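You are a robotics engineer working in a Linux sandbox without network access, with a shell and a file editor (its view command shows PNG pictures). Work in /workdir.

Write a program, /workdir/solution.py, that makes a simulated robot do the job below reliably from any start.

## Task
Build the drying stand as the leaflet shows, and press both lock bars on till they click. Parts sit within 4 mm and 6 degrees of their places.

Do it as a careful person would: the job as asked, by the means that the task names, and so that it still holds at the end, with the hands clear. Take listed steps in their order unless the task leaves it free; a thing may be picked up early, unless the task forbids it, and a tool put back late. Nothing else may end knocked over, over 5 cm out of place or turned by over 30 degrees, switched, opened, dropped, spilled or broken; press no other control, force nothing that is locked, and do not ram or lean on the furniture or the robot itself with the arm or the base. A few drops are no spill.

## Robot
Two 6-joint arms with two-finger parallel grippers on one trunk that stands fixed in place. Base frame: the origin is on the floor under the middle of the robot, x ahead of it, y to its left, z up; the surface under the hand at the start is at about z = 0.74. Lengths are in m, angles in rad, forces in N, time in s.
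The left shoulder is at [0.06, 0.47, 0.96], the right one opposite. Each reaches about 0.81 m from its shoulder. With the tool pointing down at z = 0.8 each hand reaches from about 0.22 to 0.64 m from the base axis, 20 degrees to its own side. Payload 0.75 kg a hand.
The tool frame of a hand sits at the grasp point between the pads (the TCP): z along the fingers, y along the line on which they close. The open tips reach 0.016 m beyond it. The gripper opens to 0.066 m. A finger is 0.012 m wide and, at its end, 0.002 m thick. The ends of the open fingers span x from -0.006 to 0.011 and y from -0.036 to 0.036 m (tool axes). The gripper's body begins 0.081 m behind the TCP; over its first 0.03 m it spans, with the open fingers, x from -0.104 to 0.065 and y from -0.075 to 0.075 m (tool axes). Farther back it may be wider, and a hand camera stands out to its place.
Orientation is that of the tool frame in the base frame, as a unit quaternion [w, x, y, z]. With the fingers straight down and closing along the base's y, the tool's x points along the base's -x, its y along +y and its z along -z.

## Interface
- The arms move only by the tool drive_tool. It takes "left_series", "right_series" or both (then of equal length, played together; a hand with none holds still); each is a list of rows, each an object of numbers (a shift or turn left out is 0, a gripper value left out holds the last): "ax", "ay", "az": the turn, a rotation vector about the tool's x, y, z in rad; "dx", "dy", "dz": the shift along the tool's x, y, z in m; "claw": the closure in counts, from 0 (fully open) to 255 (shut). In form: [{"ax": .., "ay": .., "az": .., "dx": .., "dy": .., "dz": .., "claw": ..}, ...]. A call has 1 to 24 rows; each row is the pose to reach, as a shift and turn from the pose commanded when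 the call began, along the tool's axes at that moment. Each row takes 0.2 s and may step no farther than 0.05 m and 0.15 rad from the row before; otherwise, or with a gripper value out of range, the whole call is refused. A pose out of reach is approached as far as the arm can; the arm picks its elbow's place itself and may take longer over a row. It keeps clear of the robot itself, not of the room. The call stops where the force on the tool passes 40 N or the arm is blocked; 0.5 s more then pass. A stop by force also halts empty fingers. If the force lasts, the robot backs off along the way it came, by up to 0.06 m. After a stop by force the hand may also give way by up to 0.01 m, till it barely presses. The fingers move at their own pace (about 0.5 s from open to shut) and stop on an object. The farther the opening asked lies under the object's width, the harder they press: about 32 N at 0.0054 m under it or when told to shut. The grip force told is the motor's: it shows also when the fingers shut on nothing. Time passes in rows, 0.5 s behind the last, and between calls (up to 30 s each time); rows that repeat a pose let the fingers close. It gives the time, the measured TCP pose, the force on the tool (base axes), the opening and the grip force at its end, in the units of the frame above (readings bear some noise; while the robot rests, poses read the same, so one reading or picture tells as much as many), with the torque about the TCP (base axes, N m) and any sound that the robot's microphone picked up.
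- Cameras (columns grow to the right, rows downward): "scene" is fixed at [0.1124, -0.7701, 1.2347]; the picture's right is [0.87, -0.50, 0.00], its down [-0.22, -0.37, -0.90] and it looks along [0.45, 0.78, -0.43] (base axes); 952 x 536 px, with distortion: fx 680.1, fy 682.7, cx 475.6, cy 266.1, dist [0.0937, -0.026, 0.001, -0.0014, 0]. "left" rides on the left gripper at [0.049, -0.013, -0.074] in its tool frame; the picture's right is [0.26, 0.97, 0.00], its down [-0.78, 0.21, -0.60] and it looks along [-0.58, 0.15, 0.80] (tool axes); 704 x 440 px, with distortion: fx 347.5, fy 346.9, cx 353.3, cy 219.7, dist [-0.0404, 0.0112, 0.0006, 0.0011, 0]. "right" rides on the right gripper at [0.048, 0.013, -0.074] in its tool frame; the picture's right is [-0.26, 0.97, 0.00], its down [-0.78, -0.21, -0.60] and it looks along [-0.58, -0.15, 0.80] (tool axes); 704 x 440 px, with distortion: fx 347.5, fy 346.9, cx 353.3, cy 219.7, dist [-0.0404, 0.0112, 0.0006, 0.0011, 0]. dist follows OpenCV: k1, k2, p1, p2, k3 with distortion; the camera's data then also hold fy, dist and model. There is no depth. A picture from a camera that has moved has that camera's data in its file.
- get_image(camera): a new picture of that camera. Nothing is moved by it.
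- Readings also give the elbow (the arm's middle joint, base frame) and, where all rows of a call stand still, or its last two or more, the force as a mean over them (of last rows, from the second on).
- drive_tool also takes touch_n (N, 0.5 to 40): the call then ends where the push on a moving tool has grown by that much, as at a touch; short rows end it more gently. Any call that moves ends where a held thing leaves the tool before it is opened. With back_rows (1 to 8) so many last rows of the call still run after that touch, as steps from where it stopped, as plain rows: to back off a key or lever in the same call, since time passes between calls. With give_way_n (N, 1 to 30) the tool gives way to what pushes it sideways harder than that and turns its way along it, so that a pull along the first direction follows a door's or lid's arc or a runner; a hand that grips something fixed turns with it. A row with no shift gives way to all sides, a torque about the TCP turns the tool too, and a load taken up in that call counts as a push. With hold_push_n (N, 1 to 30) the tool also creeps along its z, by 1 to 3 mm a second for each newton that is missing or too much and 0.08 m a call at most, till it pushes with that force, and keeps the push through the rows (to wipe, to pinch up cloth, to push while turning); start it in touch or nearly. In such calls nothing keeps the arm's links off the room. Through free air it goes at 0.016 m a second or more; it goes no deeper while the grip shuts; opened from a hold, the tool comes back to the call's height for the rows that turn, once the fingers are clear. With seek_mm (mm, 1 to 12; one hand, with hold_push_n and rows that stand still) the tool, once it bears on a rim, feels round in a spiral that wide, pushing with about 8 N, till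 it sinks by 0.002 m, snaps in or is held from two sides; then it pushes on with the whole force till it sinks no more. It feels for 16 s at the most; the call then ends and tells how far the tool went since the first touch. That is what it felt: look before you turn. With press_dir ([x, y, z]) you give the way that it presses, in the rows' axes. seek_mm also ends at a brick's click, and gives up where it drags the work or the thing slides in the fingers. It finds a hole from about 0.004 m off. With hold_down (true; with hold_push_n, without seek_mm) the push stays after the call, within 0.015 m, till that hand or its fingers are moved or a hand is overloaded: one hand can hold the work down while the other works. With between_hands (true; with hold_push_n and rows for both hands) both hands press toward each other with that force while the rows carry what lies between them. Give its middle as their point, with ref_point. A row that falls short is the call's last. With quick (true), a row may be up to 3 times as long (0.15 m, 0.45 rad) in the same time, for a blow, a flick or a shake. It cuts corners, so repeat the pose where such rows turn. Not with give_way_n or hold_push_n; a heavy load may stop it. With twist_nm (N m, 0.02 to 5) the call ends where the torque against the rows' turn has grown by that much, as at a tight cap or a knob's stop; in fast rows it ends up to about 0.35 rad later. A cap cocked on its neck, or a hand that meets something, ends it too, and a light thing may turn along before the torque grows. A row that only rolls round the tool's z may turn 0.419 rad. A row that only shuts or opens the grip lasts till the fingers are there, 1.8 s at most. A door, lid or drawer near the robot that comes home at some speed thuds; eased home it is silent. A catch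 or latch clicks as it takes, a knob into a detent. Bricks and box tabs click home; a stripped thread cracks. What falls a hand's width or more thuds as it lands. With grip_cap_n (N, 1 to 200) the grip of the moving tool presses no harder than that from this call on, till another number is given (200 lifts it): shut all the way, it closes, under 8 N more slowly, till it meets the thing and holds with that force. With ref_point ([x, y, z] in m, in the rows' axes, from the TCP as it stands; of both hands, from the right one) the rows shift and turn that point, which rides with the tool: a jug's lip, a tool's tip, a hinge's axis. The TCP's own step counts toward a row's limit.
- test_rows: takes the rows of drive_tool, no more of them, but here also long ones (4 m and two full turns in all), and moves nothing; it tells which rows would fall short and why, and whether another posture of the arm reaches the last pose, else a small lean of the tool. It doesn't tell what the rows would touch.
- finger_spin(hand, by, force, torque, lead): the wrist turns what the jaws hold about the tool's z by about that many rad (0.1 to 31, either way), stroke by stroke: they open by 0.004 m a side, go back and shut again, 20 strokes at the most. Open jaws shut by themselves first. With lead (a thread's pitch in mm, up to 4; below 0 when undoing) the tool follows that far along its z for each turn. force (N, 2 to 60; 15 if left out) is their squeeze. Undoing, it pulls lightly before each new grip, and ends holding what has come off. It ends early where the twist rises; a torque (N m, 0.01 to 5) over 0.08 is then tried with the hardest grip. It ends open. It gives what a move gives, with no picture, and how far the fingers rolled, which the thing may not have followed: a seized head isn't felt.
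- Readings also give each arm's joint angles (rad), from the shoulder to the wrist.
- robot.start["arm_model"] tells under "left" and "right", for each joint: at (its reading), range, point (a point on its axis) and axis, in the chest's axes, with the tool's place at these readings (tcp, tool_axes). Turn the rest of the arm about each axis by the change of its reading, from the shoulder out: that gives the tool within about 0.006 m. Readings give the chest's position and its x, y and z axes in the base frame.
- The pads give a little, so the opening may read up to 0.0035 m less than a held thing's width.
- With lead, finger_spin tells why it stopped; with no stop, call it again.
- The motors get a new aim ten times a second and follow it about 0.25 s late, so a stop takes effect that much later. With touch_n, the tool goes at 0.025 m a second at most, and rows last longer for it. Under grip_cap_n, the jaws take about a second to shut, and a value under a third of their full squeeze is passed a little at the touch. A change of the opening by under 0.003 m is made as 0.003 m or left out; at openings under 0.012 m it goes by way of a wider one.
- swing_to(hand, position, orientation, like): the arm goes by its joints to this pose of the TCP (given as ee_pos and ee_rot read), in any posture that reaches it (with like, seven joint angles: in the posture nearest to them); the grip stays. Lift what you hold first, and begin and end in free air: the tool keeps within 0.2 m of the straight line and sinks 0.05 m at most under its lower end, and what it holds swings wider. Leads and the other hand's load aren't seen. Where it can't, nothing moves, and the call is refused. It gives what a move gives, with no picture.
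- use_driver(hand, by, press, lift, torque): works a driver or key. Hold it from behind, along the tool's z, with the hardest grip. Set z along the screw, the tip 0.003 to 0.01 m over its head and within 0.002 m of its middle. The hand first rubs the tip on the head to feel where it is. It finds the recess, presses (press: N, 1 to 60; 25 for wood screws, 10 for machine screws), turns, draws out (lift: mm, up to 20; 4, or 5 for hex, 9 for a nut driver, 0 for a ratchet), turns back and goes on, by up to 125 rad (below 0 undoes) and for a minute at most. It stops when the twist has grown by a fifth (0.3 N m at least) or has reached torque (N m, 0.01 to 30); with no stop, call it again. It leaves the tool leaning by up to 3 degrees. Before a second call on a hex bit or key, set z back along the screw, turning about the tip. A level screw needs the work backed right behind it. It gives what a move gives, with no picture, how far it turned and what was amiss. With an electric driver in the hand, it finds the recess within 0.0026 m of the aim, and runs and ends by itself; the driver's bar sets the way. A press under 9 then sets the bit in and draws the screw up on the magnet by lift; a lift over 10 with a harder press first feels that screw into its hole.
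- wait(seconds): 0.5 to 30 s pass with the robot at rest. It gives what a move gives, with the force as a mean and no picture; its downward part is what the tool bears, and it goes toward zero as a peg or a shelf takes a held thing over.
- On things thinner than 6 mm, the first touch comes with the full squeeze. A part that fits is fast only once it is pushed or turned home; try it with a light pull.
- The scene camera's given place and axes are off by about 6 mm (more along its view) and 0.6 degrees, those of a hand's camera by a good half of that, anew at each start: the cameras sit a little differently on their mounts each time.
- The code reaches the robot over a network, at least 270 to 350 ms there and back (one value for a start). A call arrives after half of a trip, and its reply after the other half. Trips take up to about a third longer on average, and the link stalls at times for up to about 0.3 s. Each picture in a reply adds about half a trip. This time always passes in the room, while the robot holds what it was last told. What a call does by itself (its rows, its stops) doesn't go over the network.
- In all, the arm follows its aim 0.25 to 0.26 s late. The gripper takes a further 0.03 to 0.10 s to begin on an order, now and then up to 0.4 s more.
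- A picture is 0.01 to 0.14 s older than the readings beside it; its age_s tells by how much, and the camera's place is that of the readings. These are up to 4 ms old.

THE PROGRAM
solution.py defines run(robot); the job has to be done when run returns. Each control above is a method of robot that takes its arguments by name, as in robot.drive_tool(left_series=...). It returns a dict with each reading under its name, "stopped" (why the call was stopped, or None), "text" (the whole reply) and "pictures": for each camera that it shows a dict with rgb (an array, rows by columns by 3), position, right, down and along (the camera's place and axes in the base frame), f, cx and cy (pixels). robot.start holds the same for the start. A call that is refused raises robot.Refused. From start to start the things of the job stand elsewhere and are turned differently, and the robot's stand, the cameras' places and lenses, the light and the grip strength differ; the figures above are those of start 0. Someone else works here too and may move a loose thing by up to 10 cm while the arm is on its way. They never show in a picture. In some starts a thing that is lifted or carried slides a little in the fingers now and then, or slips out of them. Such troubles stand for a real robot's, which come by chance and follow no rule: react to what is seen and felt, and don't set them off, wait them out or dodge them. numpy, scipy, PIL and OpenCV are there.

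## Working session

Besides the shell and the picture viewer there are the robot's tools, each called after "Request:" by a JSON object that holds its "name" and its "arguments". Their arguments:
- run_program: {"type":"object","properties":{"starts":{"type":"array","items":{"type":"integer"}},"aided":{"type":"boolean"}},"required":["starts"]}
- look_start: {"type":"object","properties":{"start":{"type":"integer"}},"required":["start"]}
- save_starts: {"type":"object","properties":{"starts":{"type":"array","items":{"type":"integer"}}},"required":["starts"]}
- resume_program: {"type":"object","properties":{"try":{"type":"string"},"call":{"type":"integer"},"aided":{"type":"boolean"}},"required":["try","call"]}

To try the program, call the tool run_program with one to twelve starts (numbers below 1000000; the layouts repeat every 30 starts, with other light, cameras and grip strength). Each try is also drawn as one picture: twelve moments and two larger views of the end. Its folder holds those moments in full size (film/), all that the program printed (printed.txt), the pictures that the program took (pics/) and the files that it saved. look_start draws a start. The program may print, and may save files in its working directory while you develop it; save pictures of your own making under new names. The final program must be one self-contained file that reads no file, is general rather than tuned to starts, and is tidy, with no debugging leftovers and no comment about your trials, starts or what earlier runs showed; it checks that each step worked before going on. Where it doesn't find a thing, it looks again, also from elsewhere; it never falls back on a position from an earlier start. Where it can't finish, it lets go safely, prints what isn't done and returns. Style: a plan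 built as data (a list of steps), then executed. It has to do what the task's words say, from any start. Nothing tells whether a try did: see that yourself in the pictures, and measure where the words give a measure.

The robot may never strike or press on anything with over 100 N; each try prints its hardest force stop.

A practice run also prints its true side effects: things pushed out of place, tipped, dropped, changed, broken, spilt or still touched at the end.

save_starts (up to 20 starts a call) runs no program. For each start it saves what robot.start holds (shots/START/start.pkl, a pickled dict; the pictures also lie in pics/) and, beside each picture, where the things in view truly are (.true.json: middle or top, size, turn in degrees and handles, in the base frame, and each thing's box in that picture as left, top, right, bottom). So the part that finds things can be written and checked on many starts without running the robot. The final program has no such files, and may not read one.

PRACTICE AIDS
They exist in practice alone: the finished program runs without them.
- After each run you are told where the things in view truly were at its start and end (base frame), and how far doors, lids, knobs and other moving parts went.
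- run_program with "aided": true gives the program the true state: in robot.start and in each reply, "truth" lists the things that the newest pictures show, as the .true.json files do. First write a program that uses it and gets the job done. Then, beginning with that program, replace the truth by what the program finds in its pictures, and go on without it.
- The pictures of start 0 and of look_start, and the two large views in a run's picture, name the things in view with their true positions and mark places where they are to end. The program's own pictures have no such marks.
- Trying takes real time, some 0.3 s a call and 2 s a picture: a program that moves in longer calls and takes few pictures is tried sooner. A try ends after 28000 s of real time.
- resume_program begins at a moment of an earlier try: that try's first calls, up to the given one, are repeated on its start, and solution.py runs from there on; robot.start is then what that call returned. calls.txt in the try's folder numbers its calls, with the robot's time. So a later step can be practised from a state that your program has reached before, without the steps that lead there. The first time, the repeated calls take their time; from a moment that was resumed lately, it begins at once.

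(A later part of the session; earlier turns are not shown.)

```bash
cd /workdir/dev; cat src/f_world.py src/e_kin.py
```

```text
# --------------------------------------------------------------------------
# The world: finding things and keeping track of them
# --------------------------------------------------------------------------

KIT = {"base": 1, "tray": 1, "upright": 2, "bar": 2, "rail": 4}
LYING = {"board": IDENTITY, "base": IDENTITY, "tray": IDENTITY, "bar": turn("z", np.pi / 2), "rail": shift(z=8 * MM),
         "upright": shift(-88 * MM, 0, UPRIGHT_THICK / 2) @ turn("y", np.pi / 2)}
BOARD_Z = TABLE_Z + BOARD[2]

# The parts' places in the base's axes.
SLOT_FLOOR = BASE[2] - SLOT_DEPTH
SLOTS = shift([SLOT_X, -SLOT_X], 0, SLOT_FLOOR)
SEATS = {"tray": shift(z=[BASE[2] - RECESS_DEPTH]), "upright": SLOTS,
         "rail": shift(0, NOTCH_Y, SLOT_FLOOR + NOTCH_Z + RAIL_RADIUS), "bar": SLOTS @ shift(z=UPRIGHT_TOP)}


class Evidence:
    """How much of a thing's outline was found: in all, and on each of its four flanks."""

    def __init__(self, sightings, thing):
        found, self.counts = np.zeros(4), np.zeros(4)
        level = np.sort(np.argsort(np.abs(thing.pose[2, :3]))[:2])
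        for sighting in sightings:
            if sighting.thing is thing:
                _, normals, motion = sighting.lay_out()
                axis = np.abs(np.einsum("ni,nij->nj", normals, motion[..., level])).argmax(1)
                beyond = (sighting.points - thing.shape.middle)[np.arange(len(axis)), level[axis]] > 0
                found += np.bincount(2 * axis + beyond, sighting.found, 4)
                self.counts += np.bincount(2 * axis + beyond, minlength=4)
        self.count = self.counts.sum()
        self.share, self.shares = found.sum() / max(self.count, 1), found / np.maximum(self.counts, 1)
        weakest = self.shares[self.counts > 8].min(initial=1)
        self.sure = self.share > 0.58 and weakest > 0.2
        self.likely = self.share > 0.42 and self.shares[self.counts > 0.2 * self.count].min() > 0.15
        self.absent = self.share < 0.25 and self.count > 60


def footprint(shape, pose, cell):
    """A shape seen from above, on a grid that is centred on the world's origin."""
    half = int(np.abs(apply(pose, shape.vertices)[:, :2]).max() / cell) + 8
    mask = np.zeros((2 * half + 1,) * 2, np.uint8)
    for solid in shape.solids:
        corners = (apply(pose, solid)[:, 1::-1] / cell + half) * 16
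        cv2.fillConvexPoly(mask, cv2.convexHull(corners.round().astype(np.int32)), 1, shift=4)
    return mask


class Thing(Frame):
    def __init__(self, belief, kind):
        super().__init__(belief, IDENTITY, spread(0, 0), shape=SHAPES[kind])
        self.kind = kind
        self.found = self.dropped = False
        self.holder = None

    def unsettle(self, millimetres, angle, tipped=False):
        """Allows for its having slid and turned, between the fingers or on whatever it lies on."""
        if self.holder:
            into = adjoint(invert(self.local))
            self.loosen(into @ spread(millimetres * np.array([1, 0.2, 1]), angle * np.array([0.4, 2, 0.4])) @ into.T)
        else:
            rise = 1.0 if tipped else 0.5 if self.parent else {"board": 0.0, "rail": 0.5}.get(self.kind, 0.06)
            self.loosen(own_axes(self.pose, spread(millimetres * np.array([1, 1, rise]), angle * np.array([rise, rise, 1]))))

    def lay(self, pose, millimetres, angle):
        """Takes it to lie loose, near this pose."""
        self.parent = self.holder = None
        self.put(pose, spread(0, 0))
        self.unsettle(millimetres, angle)

    def pinch(self, arm, hold):
        """Takes it to ride in a hand, whose pads have centred and squared it."""
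        offset = to_twist(invert(arm.hand.pose) @ self.pose @ hold) * [1, 0, 1, 0, 1, 0]
        self.parent, self.holder = arm.hand, arm
        self.put(arm.hand.pose @ from_twist(offset) @ invert(hold), spread(0, 0))
        self.unsettle(1.5, 1)


class World:
    def __init__(self):
        self.belief = Belief()
        self.rng = np.random.default_rng(0)
        self.arms = {name: ArmModel(self.belief, name) for name in ("left", "right")}
        self.greys, self.lenses = {}, {}
        self.phantoms = []
        self.board = Thing(self.belief, "board")
        self.board.put(shift(0.47, 0, BOARD_Z))
        self.parts = [Thing(self.belief, kind) for kind, count in KIT.items() for _ in range(count)]
        self.base = self.parts[0]
        self.trunk = Frame(self.belief, IDENTITY, shape=trunk_shape())
        self.surroundings = Frame(self.belief, IDENTITY, parent=self.board, shape=surroundings_shape())
        self.cradles = Frame(self.belief, IDENTITY, parent=self.board, shape=cradles_shape())

    def known(self):
        return [thing for thing in [self.board, *self.parts] if thing.found]

    def lost(self, *kinds):
        return [thing for thing in [self.board, *self.parts] if thing.kind in kinds and not thing.found]

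    def overhang(self, points):
        """How far points lie beyond the board's edge."""
        return (np.abs(apply(invert(self.board.pose), points)[..., :2]) - BOARD[:2] / 2).max(-1)

    def screens(self, picture):
        """All that may hide something in a picture."""
        bodies = [body for arm in self.arms.values() for body in arm.bodies if body is not picture.camera.parent]
        return [self.trunk, *bodies, *(part for part in self.parts if part.found)]

    def develop(self, arm, data):
        """Makes a Picture whose colours are balanced on the board."""
        picture = self.lenses[arm] = Picture(data, arm.camera)
        points = apply(self.board.pose, (self.rng.random((900, 3)) - 0.5) * BOARD * [1, 1, 0])
        pixels, depth = picture.project(points)
        shown = picture.holds(pixels) & (depth > 0) & ~hidden(points, picture.camera.pose[:3, 3], self.screens(picture))
        colours = sample(picture.rgb, pixels[None])[0][shown]
        tint = colours / BOARD_TINT
        colours = colours[(np.ptp(tint, axis=1) < 0.25 * tint[:, 1]) & (tint[:, 1] > 35) & (tint[:, 1] < 150)]
        if len(colours) > 20:
            self.greys[arm] = np.quantile(colours, 0.6, axis=0)
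        picture.classify(self.greys.get(arm, 80 * BOARD_TINT))
        return picture

    def sight(self, pictures, things):
        sightings = [Sighting(picture, thing, self.screens(picture)) for picture in pictures for thing in things]
        return [sighting for sighting in sightings if len(sighting) > 5]

    def aim_camera(self, arm, picture):
        """Finds how a hand's camera sits on its mount from the fingers in its picture."""
        prior = self.belief.state
        search(self.belief, self.sight([picture], arm.fingers), arm.camera.rows(arm.hand), self.rng)
        refine(self.belief, prior, self.sight([picture], arm.fingers), (4, 2, 1.2))

    def align(self, pictures, things):
        """One update of the belief by the edges of these things."""
        belief, prior = self.belief, self.belief.state
        sightings = self.sight(pictures, things)
        for picture in pictures:
            landmarks = [each for each in sightings if each.picture is picture and not each.thing.holder]
            if len(landmarks) > 1:
                search(belief, landmarks, picture.camera.rows(max(landmarks, key=len).thing), self.rng)
        for thing in things:
            own = [sighting for sighting in sightings if sighting.thing is thing]
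            if own:
                search(belief, own, thing.rows(max(own, key=len).picture.camera), self.rng)
        refine(belief, prior, sightings, (3.5, 2))
        sightings = self.sight(pictures, things)
        refine(belief, prior, sightings, (2, 1.2))
        return sightings

    def absorb(self, pictures):
        """Updates the belief by new pictures, first by the things that are surely where they were."""
        prior, things = self.belief.state, self.known()
        sightings = self.align(pictures, things)
        verdicts = {part: Evidence(sightings, part) for part in things[1:]}
        doubtful = [part for part, verdict in verdicts.items() if verdict.count and not verdict.sure]
        if doubtful:
            doubtful = [part for part in things if part in doubtful or part.parent in doubtful]
            self.belief.state = prior
            sightings = self.align(pictures, [thing for thing in things if thing not in doubtful])
            for part in doubtful:
                sightings += self.reconsider(pictures, part) if part.found else []
        return sightings

    def reconsider(self, pictures, part):
        """Looks for a part where it was, then nearby, then tipped. Where it clearly is not, it counts as lost."""
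        prior = self.belief.state
        sightings = self.align(pictures, [part])
        stayed, posterior = Evidence(sightings, part), self.belief.state
        if not stayed.sure and stayed.count > 40:
            for millimetres, angle, tipped, flanks in [(10, 5, False, 2), (30, 8, False, 3), (8, 6, part is not self.base, 3)]:
                self.belief.state = prior
                part.unsettle(millimetres, angle, tipped)
                nearby = self.align(pictures, [part])
                moved = Evidence(nearby, part)
                better = moved.sure and moved.share > stayed.share + 0.05 and moved.count > 40
                if better and (moved.counts >= 4).sum() >= flanks and self.is_apart(pictures[0], part):
                    return nearby
        if stayed.likely or part.holder:
            self.belief.state = posterior
            return sightings
        self.belief.state = prior
        if stayed.absent:
            self.lose(part)
        return sightings

    def lose(self, part):
        for each in self.parts:
            each.found &= part not in (each, each.parent)

    def is_apart(self, picture, part):
        """Whether a part neither lies within another, nor in one line of sight with another of its kind."""
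        others = [other for other in self.parts if other.found and other is not part]
        core = apply(part.pose, np.array([solid.mean(0) for solid in part.shape.solids]))
        if any(other.shape.distance(apply(invert(other.pose), core)).min() < 0
               for other in others if {part.kind, other.kind}.isdisjoint(["base", "tray"])):
            return False
        eye, inner = picture.camera.pose[:3, 3], apply(part.pose, (part.shape.probes + part.shape.middle) / 2)
        return hidden(2 * inner - eye, eye, [other for other in others if other.kind == part.kind]).mean() < 0.6

    def colour_map(self, picture, kind, grid):
        """From above: how much each spot of a level grid looks like a lying
        thing of this kind (above zero) or unlike it (below); zero where unseen."""
        shape = SHAPES[kind]
        heights = apply(LYING[kind], shape.vertices)[:, 2]
        heights = [heights.mean()] if kind == "rail" else [heights.min(), min(heights.max(), 14 * MM)]
        looks, colour = 1.0, picture.colours[shape.colour]
        if kind == "base" and any(part.parent is self.base for part in self.parts):
            colour = np.maximum(colour, picture.colours["teal"])
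        for height in heights:
            pixels, depth = picture.project(grid + height * UP)
            looks = np.minimum(looks, sample(colour, pixels))
        if kind == "rail":
            looks *= ridges(sample(picture.rgb[..., 0].copy(), pixels), 11)
        coarse = grid[1::3, 1::3] + heights[-1] * UP
        blocked = hidden(coarse.reshape(-1, 3), picture.camera.pose[:3, 3], self.screens(picture))
        seen = cv2.resize(blocked.reshape(coarse.shape[:2]).astype(np.float32), grid.shape[1::-1]) == 0
        seen &= picture.holds(pixels) & (depth > 0)
        if kind == "base":
            seen &= self.overhang(grid) < 0
        return ((looks - 0.4) * seen).astype(np.float32)

    def grid(self, cell, reach):
        """Level points about the board's middle."""
        xs, ys = (np.arange(-each, each, cell) for each in reach)
        return np.stack(np.broadcast_arrays(xs[:, None], ys, 0.0), -1) + self.board.pose[:3, 3]

    def fill_board(self, picture):
        """Leaves only the largest grey region in a picture's grey map, with its holes filled."""
        grid = self.grid(3 * MM, (0.33, 0.48))
        _, labels = cv2.connectedComponents((self.colour_map(picture, "board", grid) > 0.4).astype(np.uint8))
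        points = grid[labels == 1 + np.bincount(labels.ravel(), minlength=2)[1:].argmax()]
        picture.colours["grey"] = np.zeros_like(picture.colours["grey"])
        if len(points):
            cv2.fillConvexPoly(picture.colours["grey"], cv2.convexHull(picture.project(points)[0].astype(np.int32)), 1)

    def candidates(self, picture, kind, level):
        """Likely poses of a lying thing, the best first."""
        cell = {"board": 6, "rail": 2, "bar": 2}.get(kind, 3) * MM
        grid = self.grid(cell, (0.4, 0.55) if kind == "board" else (0.26, 0.42)) + level * UP
        looks = self.colour_map(picture, kind, grid)
        best, best_yaw = np.zeros_like(looks), np.zeros_like(looks)
        for yaw in degrees(np.arange(-90, 270 if kind == "upright" else 90, 2.5 if kind == "rail" else 6)):
            within = footprint(SHAPES[kind], turn("z", yaw) @ LYING[kind], cell)
            around = cv2.dilate(within, np.ones((3, 3)), iterations=4) - cv2.dilate(within, np.ones((3, 3)))
            kernel = (within / within.sum() - around / around.sum()).astype(np.float32)
            score = cv2.filter2D(looks, -1, kernel, borderType=cv2.BORDER_CONSTANT)
            best_yaw[score > best] = yaw
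            best = np.maximum(best, score)
        length, width = np.ptp(apply(LYING[kind], SHAPES[kind].vertices), axis=0)[:2] / cell
        poses = []
        while best.max() > 0.15 and len(poses) < 8:
            row, column = np.unravel_index(best.argmax(), best.shape)
            yaw = float(best_yaw[row, column])
            place, ray = grid[row, column], grid[row, column] - picture.camera.pose[:3, 3]
            drop = BOARD[2] if kind != "board" and self.overhang(place) > 4 * MM else 0.0
            poses.append(shift(*(place - ray * drop / ray[2])) @ turn("z", yaw) @ LYING[kind])
            cv2.ellipse(best, (int(column), int(row)), (int(0.7 * width), int(0.8 * length)), -yaw / DEG, 0, 360, 0, -1)
        return poses

    def confirm(self, picture, thing, pose, parent=None, tipped=False):
        """Takes a lost thing to be near this pose if all its flanks show there."""
        prior, before = self.belief.state, (thing.nominal, thing.parent)
        thing.lay(pose, 0, 0)
        if parent:
            thing.parent = parent
            thing.put(pose)
        thing.unsettle(*((1.5, 1) if parent else (8, 8) if tipped else (5, 2) if thing.kind == "rail" else (10, 5)), tipped)
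        verdict = Evidence(self.align([picture], [thing]), thing)
        flanks, least = (2, 0.3) if parent else (4, 0.43) if thing.kind == "rail" else (3, 0.3)
        shares, middle = verdict.shares[verdict.counts >= 4], apply(thing.pose, [thing.shape.middle])
        refuted = any(phantom.shape is thing.shape and phantom.shape.distance(apply(invert(phantom.pose), middle))[0] < 5 * MM
                      for phantom in self.phantoms)
        thing.found = (verdict.count > 30 and verdict.share > 0.52 and len(shares) >= flanks and shares.min() > least
                       and self.is_apart(picture, thing) and not refuted)
        if not thing.found:
            self.belief.state = prior
            thing.nominal, thing.parent = before
        return thing.found

    def detect(self, picture, levels=()):
        """Looks for the lost things in their seats, all over the board and at further levels above it."""
        if not self.board.found:
            self.fill_board(picture)
            if not any(self.confirm(picture, self.board, pose) for pose in self.candidates(picture, "board", 0.0)[:1]):
                return
        for kind in KIT:
            for seat in SEATS.get(kind, []):
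                if any(part.parent or part.dropped for part in self.lost(kind)):
                    self.confirm(picture, self.lost(kind)[0], self.base.pose @ seat, self.base)
            for index, level in enumerate([0.0, *levels]):
                for pose in self.candidates(picture, kind, level) if self.lost(kind) else []:
                    if kind == "base" and pose[:3, 0] @ self.base.pose[:3, 0] < 0:
                        pose = pose @ turn("z", np.pi)
                    if self.lost(kind):
                        self.confirm(picture, self.lost(kind)[0], pose, tipped=index > 0)
            if not self.base.found:
                return


# --------------------------------------------------------------------------
# The arms' geometry and reading errors
# --------------------------------------------------------------------------

UPPER_ARM, FOREARM, WRIST_TO_TCP = 0.30585, 0.3, 0.1997
ELBOW_CRANK = 0.19595
JOINT_LOW = np.array([-3.05, -1.81, 0.035, -3.05, -1.83, -2.96])
JOINT_HIGH = np.array([3.05, 1.22, 3.1, 3.05, 2.19, 2.96])
WIDEST_GAP = 66 * MM
TIP = shift(2.5 * MM, 0, 16 * MM)
DOWN = turn("y", np.pi)
WORK_MIDDLE = shift(0.4, 0, 0.9)


def camera_pose(position, right, along):
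    pose = shift(*position)
    forward = unit(np.array(along, float))
    down = unit(np.cross(forward, right))
    pose[:3, :3] = np.c_[np.cross(down, forward), down, forward]
    return pose


class Chain:
    """Kinematics of one arm, elbow up and wrist bent forward; side is 1 on the right."""

    def __init__(self, side):
        self.side = side
        self.shoulder = np.array([0.06, -0.47 * side, 0.96])

    def links(self, joints):
        """Poses of the upper arm, the forearm, the wrist and the tool."""
        waist, shoulder, elbow, roll, bend, spin = np.moveaxis(joints, -1, 0)
        upper = shift(*self.shoulder) @ turn("z", self.side * waist) @ turn("y", shoulder + ELBOW_CRANK)
        fore = upper @ shift(z=UPPER_ARM) @ turn("y", elbow - ELBOW_CRANK)
        wrist = fore @ shift(z=FOREARM) @ turn("z", self.side * roll) @ turn("y", bend)
        return upper, fore, wrist, wrist @ shift(z=WRIST_TO_TCP) @ turn("z", self.side * spin)

    def tool(self, joints):
        return self.links(joints)[3]

    def axes(self, joints):
        upper, fore, wrist, tool = (link[:3] for link in self.links(joints))
        points = np.array([upper[:, 3]] * 2 + [fore[:, 3]] + [wrist[:, 3]] * 3 + [tool[:, 3]])
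        return points, np.array([self.side * UP, upper[:, 1], upper[:, 1],
                                 self.side * fore[:, 2], wrist[:, 1], self.side * tool[:, 2]])

    def jacobian(self, joints):
        """Motion of the TCP along the world's axes for each joint."""
        points, axes = self.axes(joints)
        return np.r_[np.cross(axes, points[6] - points[:6]).T, axes.T]

    def load(self, joints):
        """Torques of the arm's own weight."""
        points, axes = self.axes(joints)
        torques = np.zeros(6)
        for mass, link, share in [(1.6, 2, 0.65), (1.5, 3, 0.65), (1.4, 6, 0.4)]:
            centre = points[link - 1] + share * (points[link] - points[link - 1])
            torques[:link] += dot(np.cross(centre - points[:link], -9.81 * mass * UP), axes[:link])
        return torques

    def solve(self, poses):
        """Joint angles for tool poses, and their strain: infinite where out of reach."""
        x, y, z = np.moveaxis(poses[..., :3, 3] - WRIST_TO_TCP * poses[..., :3, 2] - self.shoulder, -1, 0)
        span, slope = np.sqrt(x * x + y * y + z * z), np.arctan2(np.hypot(x, y), z)
        inner, outer = (np.arccos(np.clip((near ** 2 + span ** 2 - far ** 2) / (2 * near * span), -1, 1))
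                        for near, far in [(UPPER_ARM, FOREARM), (FOREARM, UPPER_ARM)])
        rest = turn("y", -slope - outer) @ turn("z", -np.arctan2(y, x)) @ poses
        bend = np.arccos(np.clip(rest[..., 2, 2], -1, 1))
        joints = np.stack([self.side * np.arctan2(y, x), slope - inner - ELBOW_CRANK, inner + outer + ELBOW_CRANK,
                           self.side * np.arctan2(rest[..., 1, 2], rest[..., 0, 2]), bend,
                           self.side * np.arctan2(rest[..., 2, 1], -rest[..., 2, 0])], -1)
        room = np.minimum(joints - JOINT_LOW, JOINT_HIGH - joints).min(-1)
        strain = (np.interp(span, [0.52, 0.565, 0.592, 0.6], [0, 0.5, 3, 9]) + np.interp(bend, [0.15, 0.35, 0.7], [3, 0.5, 0])
                  + np.interp(room, [0.05, 0.3], [3, 0]))
        return joints, np.where((span < 0.6) & (bend > 0.15) & (room > 0.05), strain, np.inf)


class Linkage(Frame):
    """The tool's frame in the arm's root; its unknowns are the joints' reading errors."""

    def __init__(self, belief, chain, root):
        super().__init__(belief, invert(root.nominal), np.eye(6) * 0.03 ** 2, root)
        self.chain = chain
        self.joints = np.zeros(6)
        self.cached = None, None

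    @property
    def errors(self):
        return self.belief.mean[self.block]

    @property
    def local(self):
        joints = self.joints + self.errors
        if self.cached[0] != joints.tobytes():
            self.cached = joints.tobytes(), self.nominal @ self.chain.tool(joints)
        return self.cached[1]

    def read(self, joints):
        self.joints = joints
        into_tool = np.kron(np.eye(2), self.local[:3, :3].T)
        self.basis = into_tool @ self.chain.jacobian(joints + self.errors)


class ArmModel:
    """Where an arm's links, fingers and camera truly are, given its readings."""

    WOBBLE = spread(0.7, 0.15)

    def __init__(self, belief, name):
        side = 1 if name == "right" else -1
        self.name, self.belief, self.chain = name, belief, Chain(side)
        self.root = Frame(belief, WORK_MIDDLE, spread(20, 1.7))
        self.linkage = Linkage(belief, self.chain, self.root)
        mount = camera_pose([0.0483, side * 0.013, -0.0738], [-side * 0.2564, 0.9666, 0], [-0.5762, -side * 0.153, 0.8028])
        self.flange = Frame(belief, IDENTITY, spread(1.0, 0.3), self.linkage)
        self.hand = Frame(belief, IDENTITY, self.WOBBLE, self.flange, hand_shape(mount))
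        self.camera = Frame(belief, mount, spread(np.array([2.5, 2.5, 3.5]), 0.3), self.hand)
        self.fingers = [Frame(belief, IDENTITY, parent=self.hand, shape=finger_shape(sign)) for sign in (1, -1)]
        self.links = [Frame(belief, IDENTITY, parent=self.root, shape=shape) for shape in link_shapes()]
        self.bodies = [*self.links, self.hand, *self.fingers]
        self.gap = WIDEST_GAP
        # Over the table, the errors of root and joints nearly cancel at the fingertips.
        self.linkage.read(self.chain.solve(shift(0.4, -0.15 * side, 0.87) @ DOWN)[0])
        belief.measure(self.hand.rows()[:3], np.zeros(3), np.full(3, (6 * MM) ** 2))

    @property
    def joints(self):
        return self.linkage.joints

    def set_joints(self, joints):
        """Takes a reading; what the error model leaves out fades with the way travelled."""
        kept = np.exp(-np.linalg.norm(joints - self.joints) / 1.0)
        block = self.hand.block
        self.belief.mean[block] *= kept
        self.belief.cov[block] *= kept
        self.belief.cov[:, block] *= kept
        self.hand.loosen((1 - kept ** 2) * self.WOBBLE)
        self.linkage.read(joints)
        for link, pose in zip(self.links, self.chain.links(joints + self.linkage.errors)):
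            link.nominal = self.linkage.nominal @ pose

    def set_gap(self, gap):
        self.gap = gap
        for finger, sign in zip(self.fingers, (1, -1)):
            finger.nominal = shift(y=sign * gap / 2)

    def solve(self, poses):
        """The readings at which the hand truly has these poses, and their strain."""
        tools = poses @ invert(self.flange.local @ self.hand.local)
        joints, strain = self.chain.solve(self.root.nominal @ invert(self.root.pose) @ tools)
        return joints - self.linkage.errors, strain

    def poses(self, joints, gap):
        """True poses of the arm's bodies at these readings."""
        root = self.root.pose @ self.linkage.nominal
        upper, fore, _, tool = (root @ link for link in self.chain.links(joints + self.linkage.errors))
        hand = tool @ (self.flange.local @ self.hand.local)
        return [upper, fore, hand, hand @ shift(y=gap / 2), hand @ shift(y=-gap / 2)]
```

```bash
cd /workdir/dev; cat rec.py v.py dry.py dryall.sh; cat ../runs/012_start47/printed.txt ../runs/012_start55/printed.txt | head; free -m; ulimit -a | head -20
```

```text
# ---- development recorder
import pickle as _pickle, traceback as _tb, time as _time
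def support(S,p):
    e=Evidence(S,p); return e.share,e.count
def _frames(W):
    F=[W.board,*W.parts]
    for a in W.arms.values(): F+=[a.root,a.linkage,a.flange,a.hand,a.camera,*a.fingers,*a.links]
    return F
def snap(W):
    F=_frames(W)
    return dict(state=W.belief.state,fr=[(f.nominal.copy(),F.index(f.parent) if f.parent else None) for f in F],
        th=[(t.found,t.holder and t.holder.name,t.dropped) for t in [W.board,*W.parts]],arms={n:(a.joints.copy(),a.gap,W.greys.get(a)) for n,a in W.arms.items()})
def restore(W,s):
    F=_frames(W); W.belief.state=s['state']
    for f,(n,p) in zip(F,s['fr']): f.nominal=n.copy(); f.parent=None if p is None else F[p]
    for t,(f,h,c) in zip([W.board,*W.parts],s['th']): t.found=f; t.holder=W.arms[h] if h else None; t.dropped=c
    for n,(q,g,gr) in s['arms'].items():
        a=W.arms[n]; a.linkage.read(q); a.set_gap(g)
        if gr is not None: W.greys[a]=gr
    return W
class Rec:
    def __init__(s,robot):
        s._r=robot; s.start=robot.start; s.Refused=robot.Refused; s.log=[('start',{},s._small(robot.start))]; s.looks=[]; s.ev=[]; s.clock=0
    def _small(s,r):
        r=dict(r)
        if r.get('pictures'): r['pictures']={k:dict(p,rgb=cv2.imencode('.jpg',p['rgb'][...,::-1],[cv2.IMWRITE_JPEG_QUALITY,95,cv2.IMWRITE_JPEG_SAMPLING_FACTOR,0x111111])[1]) for k,p in r['pictures'].items()}
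        return r
    def note(s,t): s.ev.append('c%d L%d t%.0f %s'%(len(s.log)-1,len(s.looks),s.clock,t))
    def __getattr__(s,n):
        def f(**kw):
            try: r=getattr(s._r,n)(**kw)
            except s.Refused as e: s.log.append((n,kw,str(e))); s.note('REFUSED %s %s'%(n,str(e)[:200])); raise
            s.log.append((n,kw,s._small(r))); s.clock=r.get('clock',s.clock)
            if r.get('stopped'): s.note('STOP '+r['stopped'][:200])
            if r.get('heard'): s.note('SOUND %s'%r['heard'])
            return r
        return f
    def save(s,**kw):
        _pickle.dump(dict(log=s.log,looks=s.looks,**kw),open('log.pkl','wb')); open('events.txt','w').write('\n'.join(s.ev)+'\n')
def _d(x):
    if isinstance(x,ArmModel): return x.name
    if isinstance(x,Transfer):
        H=x.part.pose@x.pinch
        return '%s %s#%d cost %.1f lean %.0f roll %.0f'%(x.arm.name,x.part.kind,x.part.block.start//6-11,x.cost,np.degrees(np.arcsin(H[2,0])),np.degrees(np.arcsin(H[2,1])))
    if isinstance(x,Thing): return x.kind
    if isinstance(x,np.ndarray): return str(x[:3,3].round(3)) if x.shape==(4,4) else ''
    return str(x)[:30] if isinstance(x,(str,int,float)) else ''
_R=[None]
def _wrap(cls,name):
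    f=getattr(cls,name)
    def g(self,*a,**k):
        _R[0].note(name+' '+' '.join(map(_d,a)))
        try: return f(self,*a,**k)
        except Trouble as t:
            if not hasattr(t,'told'): t.told=1; _R[0].note('TROUBLE %s'%t)
            raise
    setattr(cls,name,g)
for _n in 'calibrate examine tap tow grasp lay_down insert press open_fingers back_off watch arrange fit lock inspect nudge tumble'.split():
    if hasattr(Job,_n): _wrap(Job,_n)
def rel(W,p):
    O=min((invert(W.base.pose@s)@p.pose for s in SEATS[p.kind]),key=lambda O:np.linalg.norm(O[:3,3]))
    if O[0,0]<0: O=O@turn('z',np.pi)
    t=to_twist(O); return '%s[%.1f %.1f %.1f|%.1f %.1f %.1f]'%(p.kind[:3],*t[:3]*1e3,*np.degrees(t[3:]))
_look=Hands.look
def _lk(self,*arms):
    R=_R[0]; W=self.world; before=snap(W); c=len(R.log); t0=_time.process_time()
    P,S=_look(self,*arms)
    R.note('  look %s %.1fs '%('+'.join(a.name[0] for a in arms),_time.process_time()-t0)+' '.join('%s%d:%.2f/%d'%(p.kind[:3],i,*support(S,p)) for i,p in enumerate(W.parts) if support(S,p)[1] and (p.holder or support(S,p)[0]<0.55))
           +' '+' '.join(rel(W,p) for p in W.parts if p.holder and p.kind!='base')+''.join(' LOST:'+p.kind for p in W.lost('board',*KIT))[:60])
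    R.looks.append(dict(call=c,arms=[a.name for a in arms],before=before,after=snap(W)))
    return P,S
Hands.look=_lk
_det=World.detect
def _dt(W,p,*a):
    lost=W.lost('board',*KIT); _det(W,p,*a); n=[t for t in lost if t.found]
    if n: _R[0].note('  FOUND '+' '.join(t.kind+(str((1e3*(invert(W.board.pose)@t.pose)[:3,3]).round()) if len(n)<3 else '') for t in n))
World.detect=_dt
_gl=Hands.glide
def _g(self,arm,pose,**k):
    try: _gl(self,arm,pose,**k)
    finally:
        p=self.held(arm); _R[0].note('    glide err %s F %s gap %.1f %s'%(((arm.hand.pose-pose)[:3,3]*1e3).round(1),self.rig.force(arm).round(),arm.gap*1e3,rel(self.world,p) if p and p.kind!='base' else ''))
Hands.glide=_g
_init=Job.__init__
def _i(self,robot): robot.job=self; _init(self,robot)
Job.__init__=_i
_run=run
def run(robot):
    R=_R[0]=Rec(robot)
    try: _run(R)
    except Exception: R.note(_tb.format_exc()); print(_tb.format_exc()[-600:])
    finally:
        W=R.job.world; R.note('END '+' '.join(rel(W,p) for p in W.parts[1:] if p.parent is W.base)); R.save(end=snap(W)); print(' '*2500)
"v.py RUN look-indices... [r = recompute absorb, d = also detect]"
from lib import *
_s=open('/workdir/dev/rec.py').read(); exec(_s[:_s.index('class Rec')]); exec(_s[_s.index('def rel('):_s.index('_look=Hands')])
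def at(d,k,when='before'):
    L=d['looks'][k]; W=restore(World(),L[when]); P=[]; tp=[]
    for i,n in enumerate(L['arms']):
        r=d['log'][L['call']+i][2]; a=W.arms[n]
        if when=='before': a.hand.loosen(spread(0.1,0.06))
        P.append(W.develop(a,r['pictures'][n])); tp+=r.get('truth',[])
    return W,P,tp
def over(W,P,scale=1):
    S=W.sight(P,W.known())
    for x in S: x.match(1.2)
    return [drawS(p,S,scale) for p in P]
if __name__=='__main__':
    ims=[]; A=sys.argv[1:]
    for a in A:
        if '_' in a: d=load(a.replace('_','_start'))
        if not a.isdigit(): continue
        W,P,tp=at(d,int(a),'before' if 'r' in A or 'd' in A else 'after')
        if 'r' in A or 'd' in A: W.absorb(P)
        if 'd' in A: W.detect(P[0])
        ims+=[bright(p.rgb,g=0.8) for p in P] if 'raw' in A else over(W,P)
    mont(ims,'m0.png',3 if len(ims)>4 else 2,0.85 if len(ims)>4 else 1)
"kinematic dry run with true poses and no pictures"
from lib import *
import lib
exec(open('/workdir/dev/rec.py').read(),vars(lib))
class Dry:
    class Refused(Exception): pass
    def __init__(s,n):
        s.start=pickle.load(open(f'/workdir/shots/{n%100}/start.pkl','rb')); s.r={k:v for k,v in s.start.items() if k!='pictures'}; s.cmd={}; s.r['text']=''; s.r['stopped']=None
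    def go(s,h,T):
        ch=Chain(1 if h=='right' else -1); q,_=ch.solve(T)
        q=q+SOFTNESS*ch.load(q); s.r[h+'_joint angles']=np.insert(q,2,0); s.r[h+'_ee_pos']=ch.tool(q)[:3,3]; s.cmd[h]=T
    def swing_to(s,hand,position,orientation,like):
        T=shift(*position); T[:3,:3]=Rotation.from_quat(np.roll(orientation,-1)).as_matrix(); s.go(hand,T); return dict(s.r)
    def drive_tool(s,**k):
        s.r['text']=''
        for h in ('left','right'):
            rows=k.get(h+'_series')
            if rows:
                s.r['clock']+=0.2*len(rows)+0.9; r=rows[-1]; s.go(h,s.cmd[h]@from_twist([r[x] for x in 'dx dy dz ax ay az'.split()]))
                if 'claw' in r: s.r[h+'_finger_gap']=0.066*(1-r['claw']/255) if r['claw']<255 else s.width; s.r[h+'_finger_force']=33*(r['claw']==255)
        return dict(s.r)
def main(n):
    D=Dry(n); R=lib._R[0]=lib.Rec(D)
    def look(self,*arms):
        for a in arms: self.world.lenses.setdefault(a,Picture(D.start['pictures'][a.name],a.camera))
        if n>=100 and not R.looks:
            g=np.random.default_rng(n); B=self.world.belief
            for a in self.arms:
                i=np.r_[a.root.block,a.linkage.block]; B.mean[i]=g.multivariate_normal(np.zeros(12),B.cov[np.ix_(i,i)]*0.6)
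                a.set_joints(a.joints)
        R.looks.append(0); return [None],[]
    Hands.look=look
    World.detect=lambda W,p,*a:true_world(n%100,W) if not W.board.found else None
    Job.press=lambda self,arm:setattr(self.rig,'clicked',not self.held(arm))
    def grasp(self,m): D.width=GRIPS[m.part.kind].width; return GR(self,m)
    Job.grasp=grasp
    t0=time.time(); lib._run(R); open(f'/tmp/dry{n}.txt','w').write('\n'.join(R.ev))
    pickle.dump(lib.snap(R.job.world),open(f'/tmp/dry{n}.pkl','wb'))
    print(n,'cpu %.0f robot %.0f'%(time.time()-t0,R.clock),' '.join('%s:%s%s'%(e.split()[4][0],e.split()[5][:3],e.split()[7]) if ' grasp ' in e else '>' for e in R.ev if ' grasp ' in e or ' lay_down ' in e),flush=True)
GR=Job.grasp; _af=Rig.aim_for; Rig.aim_for=staticmethod(lambda arm,j,lean=0.,push=None:_af(arm,j,lean))
if __name__=='__main__':
    for n in map(int,sys.argv[1:]): main(n)
#!/bin/bash
cd /workdir/dev; echo "$@" | tr ' ' '\n' | xargs -P2 -I{} sh -c 'python dry.py {} > /tmp/dryout{}.txt 2>&1'
for n in "$@"; do grep -v '^Not\|^The' /tmp/dryout$n.txt | cut -c1-190 | uniq; done
               total        used        free      shared  buff/cache   available
Mem:            3984         356        3293          13         561        3628
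Swap:              0           0           0
real-time non-blocking time  (microseconds, -R) unlimited
core file size              (blocks, -c) 0
data seg size               (kbytes, -d) unlimited
scheduling priority                 (-e) 0
file size                   (blocks, -f) unlimited
pending signals                     (-i) 15873
max locked memory           (kbytes, -l) 8192
max memory size             (kbytes, -m) unlimited
open files                          (-n) 20000
pipe size                (512 bytes, -p) 8
POSIX message queues         (bytes, -q) 819200
real-time priority                  (-r) 0
stack size                  (kbytes, -s) 8192
cpu time                   (seconds, -t) unlimited
max user processes                  (-u) 15873
virtual memory              (kbytes, -v) unlimited
file locks                          (-x) unlimited
```

```bash
cd /workdir/dev; dmesg 2>/dev/null | tail -5; cat /sys/fs/cgroup/memory.events 2>/dev/null; cat > mem.py <<'E'
import sys,resource,runpy
sys.argv=['dry.py',sys.argv[1]]
runpy.run_path('dry.py',run_name='__main__')
print('maxrss MB',resource.getrusage(resource.RUSAGE_SELF).ru_maxrss/1024)
E
(python mem.py 17 2>&1 | tail -3) & (python mem.py 25 2>&1 | tail -3); wait
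```

```text
The stand is built, and both lock bars have clicked.
17 cpu 35 robot 540 r:tra0.6 r:upr1.5 r:upr2.3 > r:upr0.9 l:rai1.4 l:rai1.0 l:rai0.8 l:rai0.7 l:bar1.1 r:bar0.5
maxrss MB 1048.50390625
The stand is built, and both lock bars have clicked.
25 cpu 185 robot 709 l:tra1.1 l:bas14.2 r:bas11.5 l:bas10.6 r:upr2.2 r:upr2.1 > r:upr0.7 l:rai0.9 l:rai0.5 l:rai0.3 l:rai0.1 l:bar2.2 > l:bar1.0 r:bar0.4
maxrss MB 1390.8671875
```

```bash
cd /workdir/runs; sed -n '/c160 /,/c262 /p' 012_start30/events.txt | cut -c1-170 | head -120
```

```text
c160 L33 t431   look r+l 0.4s upr3:0.75/246 upr[-1.3 -1.6 14.1|0.1 0.4 -0.0]
c161 L34 t434     glide err [-0.8 -1.5 -0.9] F [2. 1. 7.] gap 43.2 upr[-1.3 -0.4 -0.8|-0.4 -0.2 0.1]
c161 L34 t434 open_fingers right 0.056
c163 L34 t438 back_off right
c164 L34 t441     glide err [-1.1 -1.  -1.5] F [ 1. -0. -2.] gap 56.2 
c166 L34 t441   look r+l 0.4s  
c166 L35 t441 grasp right upright#2 cost 4.1 lean 15 roll 0
c169 L35 t450   look r 0.2s  
c170 L36 t453     glide err [1.  1.9 0.5] F [-2. -0. -1.] gap 56.0 
c171 L36 t453   look r 0.1s  
c172 L37 t456     glide err [ 0.6  0.8 -0.1] F [ 9.  3. -1.] gap 56.0 
c173 L37 t458     glide err [-1.4  0.4 -0. ] F [-4. -1.  0.] gap 48.0 
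c175 L37 t461     glide err [-0.   0.1 -1.4] F [ 8.  2. -2.] gap 43.2 upr[-104.4 -65.9 12.4|83.6 -59.1 83.3]
c176 L37 t464     glide err [-1.  -0.7 -3.7] F [11.  3. -2.] gap 43.2 upr[-109.7 -53.0 58.3|54.8 77.5 -54.6]
c176 L37 t464 lay_down right [ 0.513 -0.309  0.752]
c178 L37 t473 STOP stopped in row 11 (right hand): the held thing left the tool; the commanded pose is now the measured one
c179 L37 t474 TROUBLE the upright is not between the fingers
c179 L37 t474 back_off right
c180 L37 t477     glide err [ 0.2 -1.5  1.8] F [-7. -2. -1.] gap 0.0 
c183 L37 t486   look r 0.1s   LOST:upright
c183 L38 t486   FOUND upright[  -8. -207.    6.]
c183 L38 t486 grasp right upright#2 cost 1.1 lean -35 roll 0
c186 L38 t494   look r 0.2s  
c187 L39 t497     glide err [ 0.7 -0.1 -1.9] F [-2. -0. -2.] gap 56.0 
c188 L39 t497   look r 0.1s  
c189 L40 t500     glide err [ 0.8 -1.   0.3] F [-2. -1.  1.] gap 56.0 
c190 L40 t501     glide err [ 0.7  0.7 -0.9] F [ 1.  1. -2.] gap 48.0 
c192 L40 t505     glide err [-1.5  0.4 -1.5] F [ 2.  2. -2.] gap 43.2 upr[-110.5 -41.1 11.2|-54.4 -76.8 -55.0]
c193 L40 t507     glide err [-1.8 -0.7 -2.1] F [-1. -1. -2.] gap 43.2 upr[-120.8 -14.3 51.7|-54.3 -76.8 -54.7]
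c193 L40 t507 insert right [-0.1    0.     0.006]
c195 L40 t515 watch left  
c199 L40 t523   look r+l 0.5s upr2:0.75/258 upr[-2.4 -2.7 46.6|-0.3 0.2 0.1]
c200 L41 t526     glide err [-2.  -2.4 -3.2] F [-1.  0. -3.] gap 43.2 upr[-3.6 1.4 22.8|0.3 0.5 0.1]
c202 L41 t526   look r+l 0.4s upr2:0.78/305 upr[-3.2 1.3 22.7|0.4 0.5 0.1]
c203 L42 t529     glide err [-0.4 -1.4  0.4] F [ 2.  1. -3.] gap 43.2 upr[-1.5 -0.2 20.9|-0.1 0.1 0.2]
c204 L42 t531     glide err [-1.3  0.2 -0.1] F [-2.  0. -1.] gap 43.2 upr[-0.7 1.4 20.3|0.1 0.2 0.1]
c205 L42 t532     glide err [-0.4 -0.5 -0.5] F [-0. -1. -2.] gap 43.2 upr[-0.6 0.6 20.0|0.3 -0.0 -0.0]
c206 L42 t534     glide err [-0.  -0.4 -0. ] F [ 4.  2. -2.] gap 43.2 upr[-0.0 -0.8 20.5|-0.4 -0.2 0.4]
c207 L42 t536     glide err [-0.3 -0.7  1. ] F [-0. -0. -0.] gap 43.2 upr[-0.6 -0.1 13.1|-0.0 -0.1 0.0]
c209 L42 t536   look r+l 0.4s upr2:0.78/288 upr[-0.1 0.1 12.5|-0.1 -0.1 0.1]
c210 L43 t540     glide err [ 0.4 -0.1  0.1] F [2. 2. 7.] gap 43.2 upr[0.2 -0.3 0.1|0.1 -0.1 -0.1]
c210 L43 t540 open_fingers right 0.056
c212 L43 t543 back_off right
c213 L43 t546     glide err [-0.6 -0.9 -1.7] F [ 2.  1. -2.] gap 56.2 
c215 L43 t546   look r+l 0.4s  
c215 L44 t546 grasp right rail#8 cost 2.7 lean 17 roll -32
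c221 L44 t570   look r 0.5s rai9:0.30/114 
c222 L45 t574     glide err [-0.3  0.5  0.4] F [-2. -4.  0.] gap 20.2 
c223 L45 t574   look r 0.4s  
c224 L46 t577     glide err [ 2.7 -1.1  0.8] F [ 2.  2. -1.] gap 20.2 
c225 L46 t579     glide err [3.  0.3 4.4] F [-4. -6.  2.] gap 14.1 
c226 L46 t580     glide err [3.2 0.3 4.3] F [ 1. -1.  0.] gap 14.1 
c226 L46 t580 TROUBLE the fingers did not get down beside the rail
c226 L46 t580 back_off right
c227 L46 t583     glide err [ 0.2  0.  -1.8] F [ 5.  7. -2.] gap 14.1 
c227 L46 t583 grasp right rail#8 cost 2.7 lean 17 roll -32
c229 L46 t586   look r 0.6s rai9:0.29/110 
c230 L47 t590     glide err [0.1 0.  0.1] F [ 3.  3. -1.] gap 20.3 
c231 L47 t590   look r 0.6s  
c232 L48 t593     glide err [ 1.2 -1.5  0.1] F [1. 1. 0.] gap 21.0 
c233 L48 t594     glide err [ 4.2 -1.3  2.4] F [ 1.  0. -1.] gap 14.1 
c234 L48 t596     glide err [ 4.4 -0.9  2.4] F [ 1. -0.  0.] gap 13.9 
c234 L48 t596 TROUBLE the fingers did not get down beside the rail
c234 L48 t596 back_off right
c235 L48 t599     glide err [-0.8 -1.2 -1.5] F [-2. -3. -2.] gap 13.8 
c235 L48 t599 grasp right rail#8 cost 2.7 lean 17 roll -32
c237 L48 t602   look r 0.4s rai9:0.30/109 
c238 L49 t605     glide err [-0.2 -0.1 -0.4] F [2. 1. 0.] gap 19.5 
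c239 L49 t605   look r 0.4s  
c240 L50 t608     glide err [ 2.1 -2.3  0.4] F [-5. -7.  0.] gap 19.8 
c241 L50 t610     glide err [ 3.8 -1.9  3.2] F [ 4.  5. -1.] gap 13.9 
c242 L50 t611     glide err [ 3.9 -1.8  3.5] F [-5. -7.  0.] gap 13.9 
c242 L50 t611 TROUBLE the fingers did not get down beside the rail
c242 L50 t611 back_off right
c243 L50 t614     glide err [ 0.3  0.3 -1.7] F [ 1.  1. -1.] gap 13.8 
c243 L50 t614 grasp right rail#8 cost 2.7 lean 17 roll -32
c245 L50 t617   look r 0.4s rai9:0.33/108 
c246 L51 t621     glide err [-0.2 -0.8 -0.5] F [-3. -6. -1.] gap 19.4 
c247 L51 t621   look r 0.6s  
c248 L52 t624     glide err [ 0.3 -2.5  0.3] F [-0. -2. -1.] gap 19.4 
c249 L52 t625     glide err [ 2.9 -3.5  2.7] F [ -7. -10.   1.] gap 14.7 
c250 L52 t627     glide err [ 3.8 -2.2  3.5] F [-1. -4.  2.] gap 14.6 
c250 L52 t627 TROUBLE the fingers did not get down beside the rail
c250 L52 t627 back_off right
c251 L52 t630     glide err [1.  0.3 0.1] F [ 1.  0. -1.] gap 14.4 
c251 L52 t630 grasp right rail#8 cost 2.7 lean 18 roll -32
c253 L52 t632   look r 0.5s rai9:0.32/110 
c254 L53 t636     glide err [-0.9  0.2  0.5] F [ 5.  8. -2.] gap 20.2 
c255 L53 t636   look r 0.4s  
c256 L54 t639     glide err [ 1.  -1.1  1.1] F [2. 1. 1.] gap 20.6 
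c257 L54 t641     glide err [3.1 0.6 4.2] F [-3. -3.  2.] gap 13.8 
c258 L54 t642     glide err [3.4 0.9 4.3] F [-0. -2. -2.] gap 13.6 
c258 L54 t642 TROUBLE the fingers did not get down beside the rail
c258 L54 t642 back_off right
c259 L54 t645     glide err [-1.1 -0.2 -0.7] F [ 1.  2. -3.] gap 13.8 
c259 L54 t645 grasp right rail#8 cost 2.7 lean 18 roll -32
c261 L54 t648   look r 0.4s rai9:0.29/112 
c262 L55 t652     glide err [ 0.4  0.  -0.3] F [ 4.  5. -2.] gap 20.3 
```

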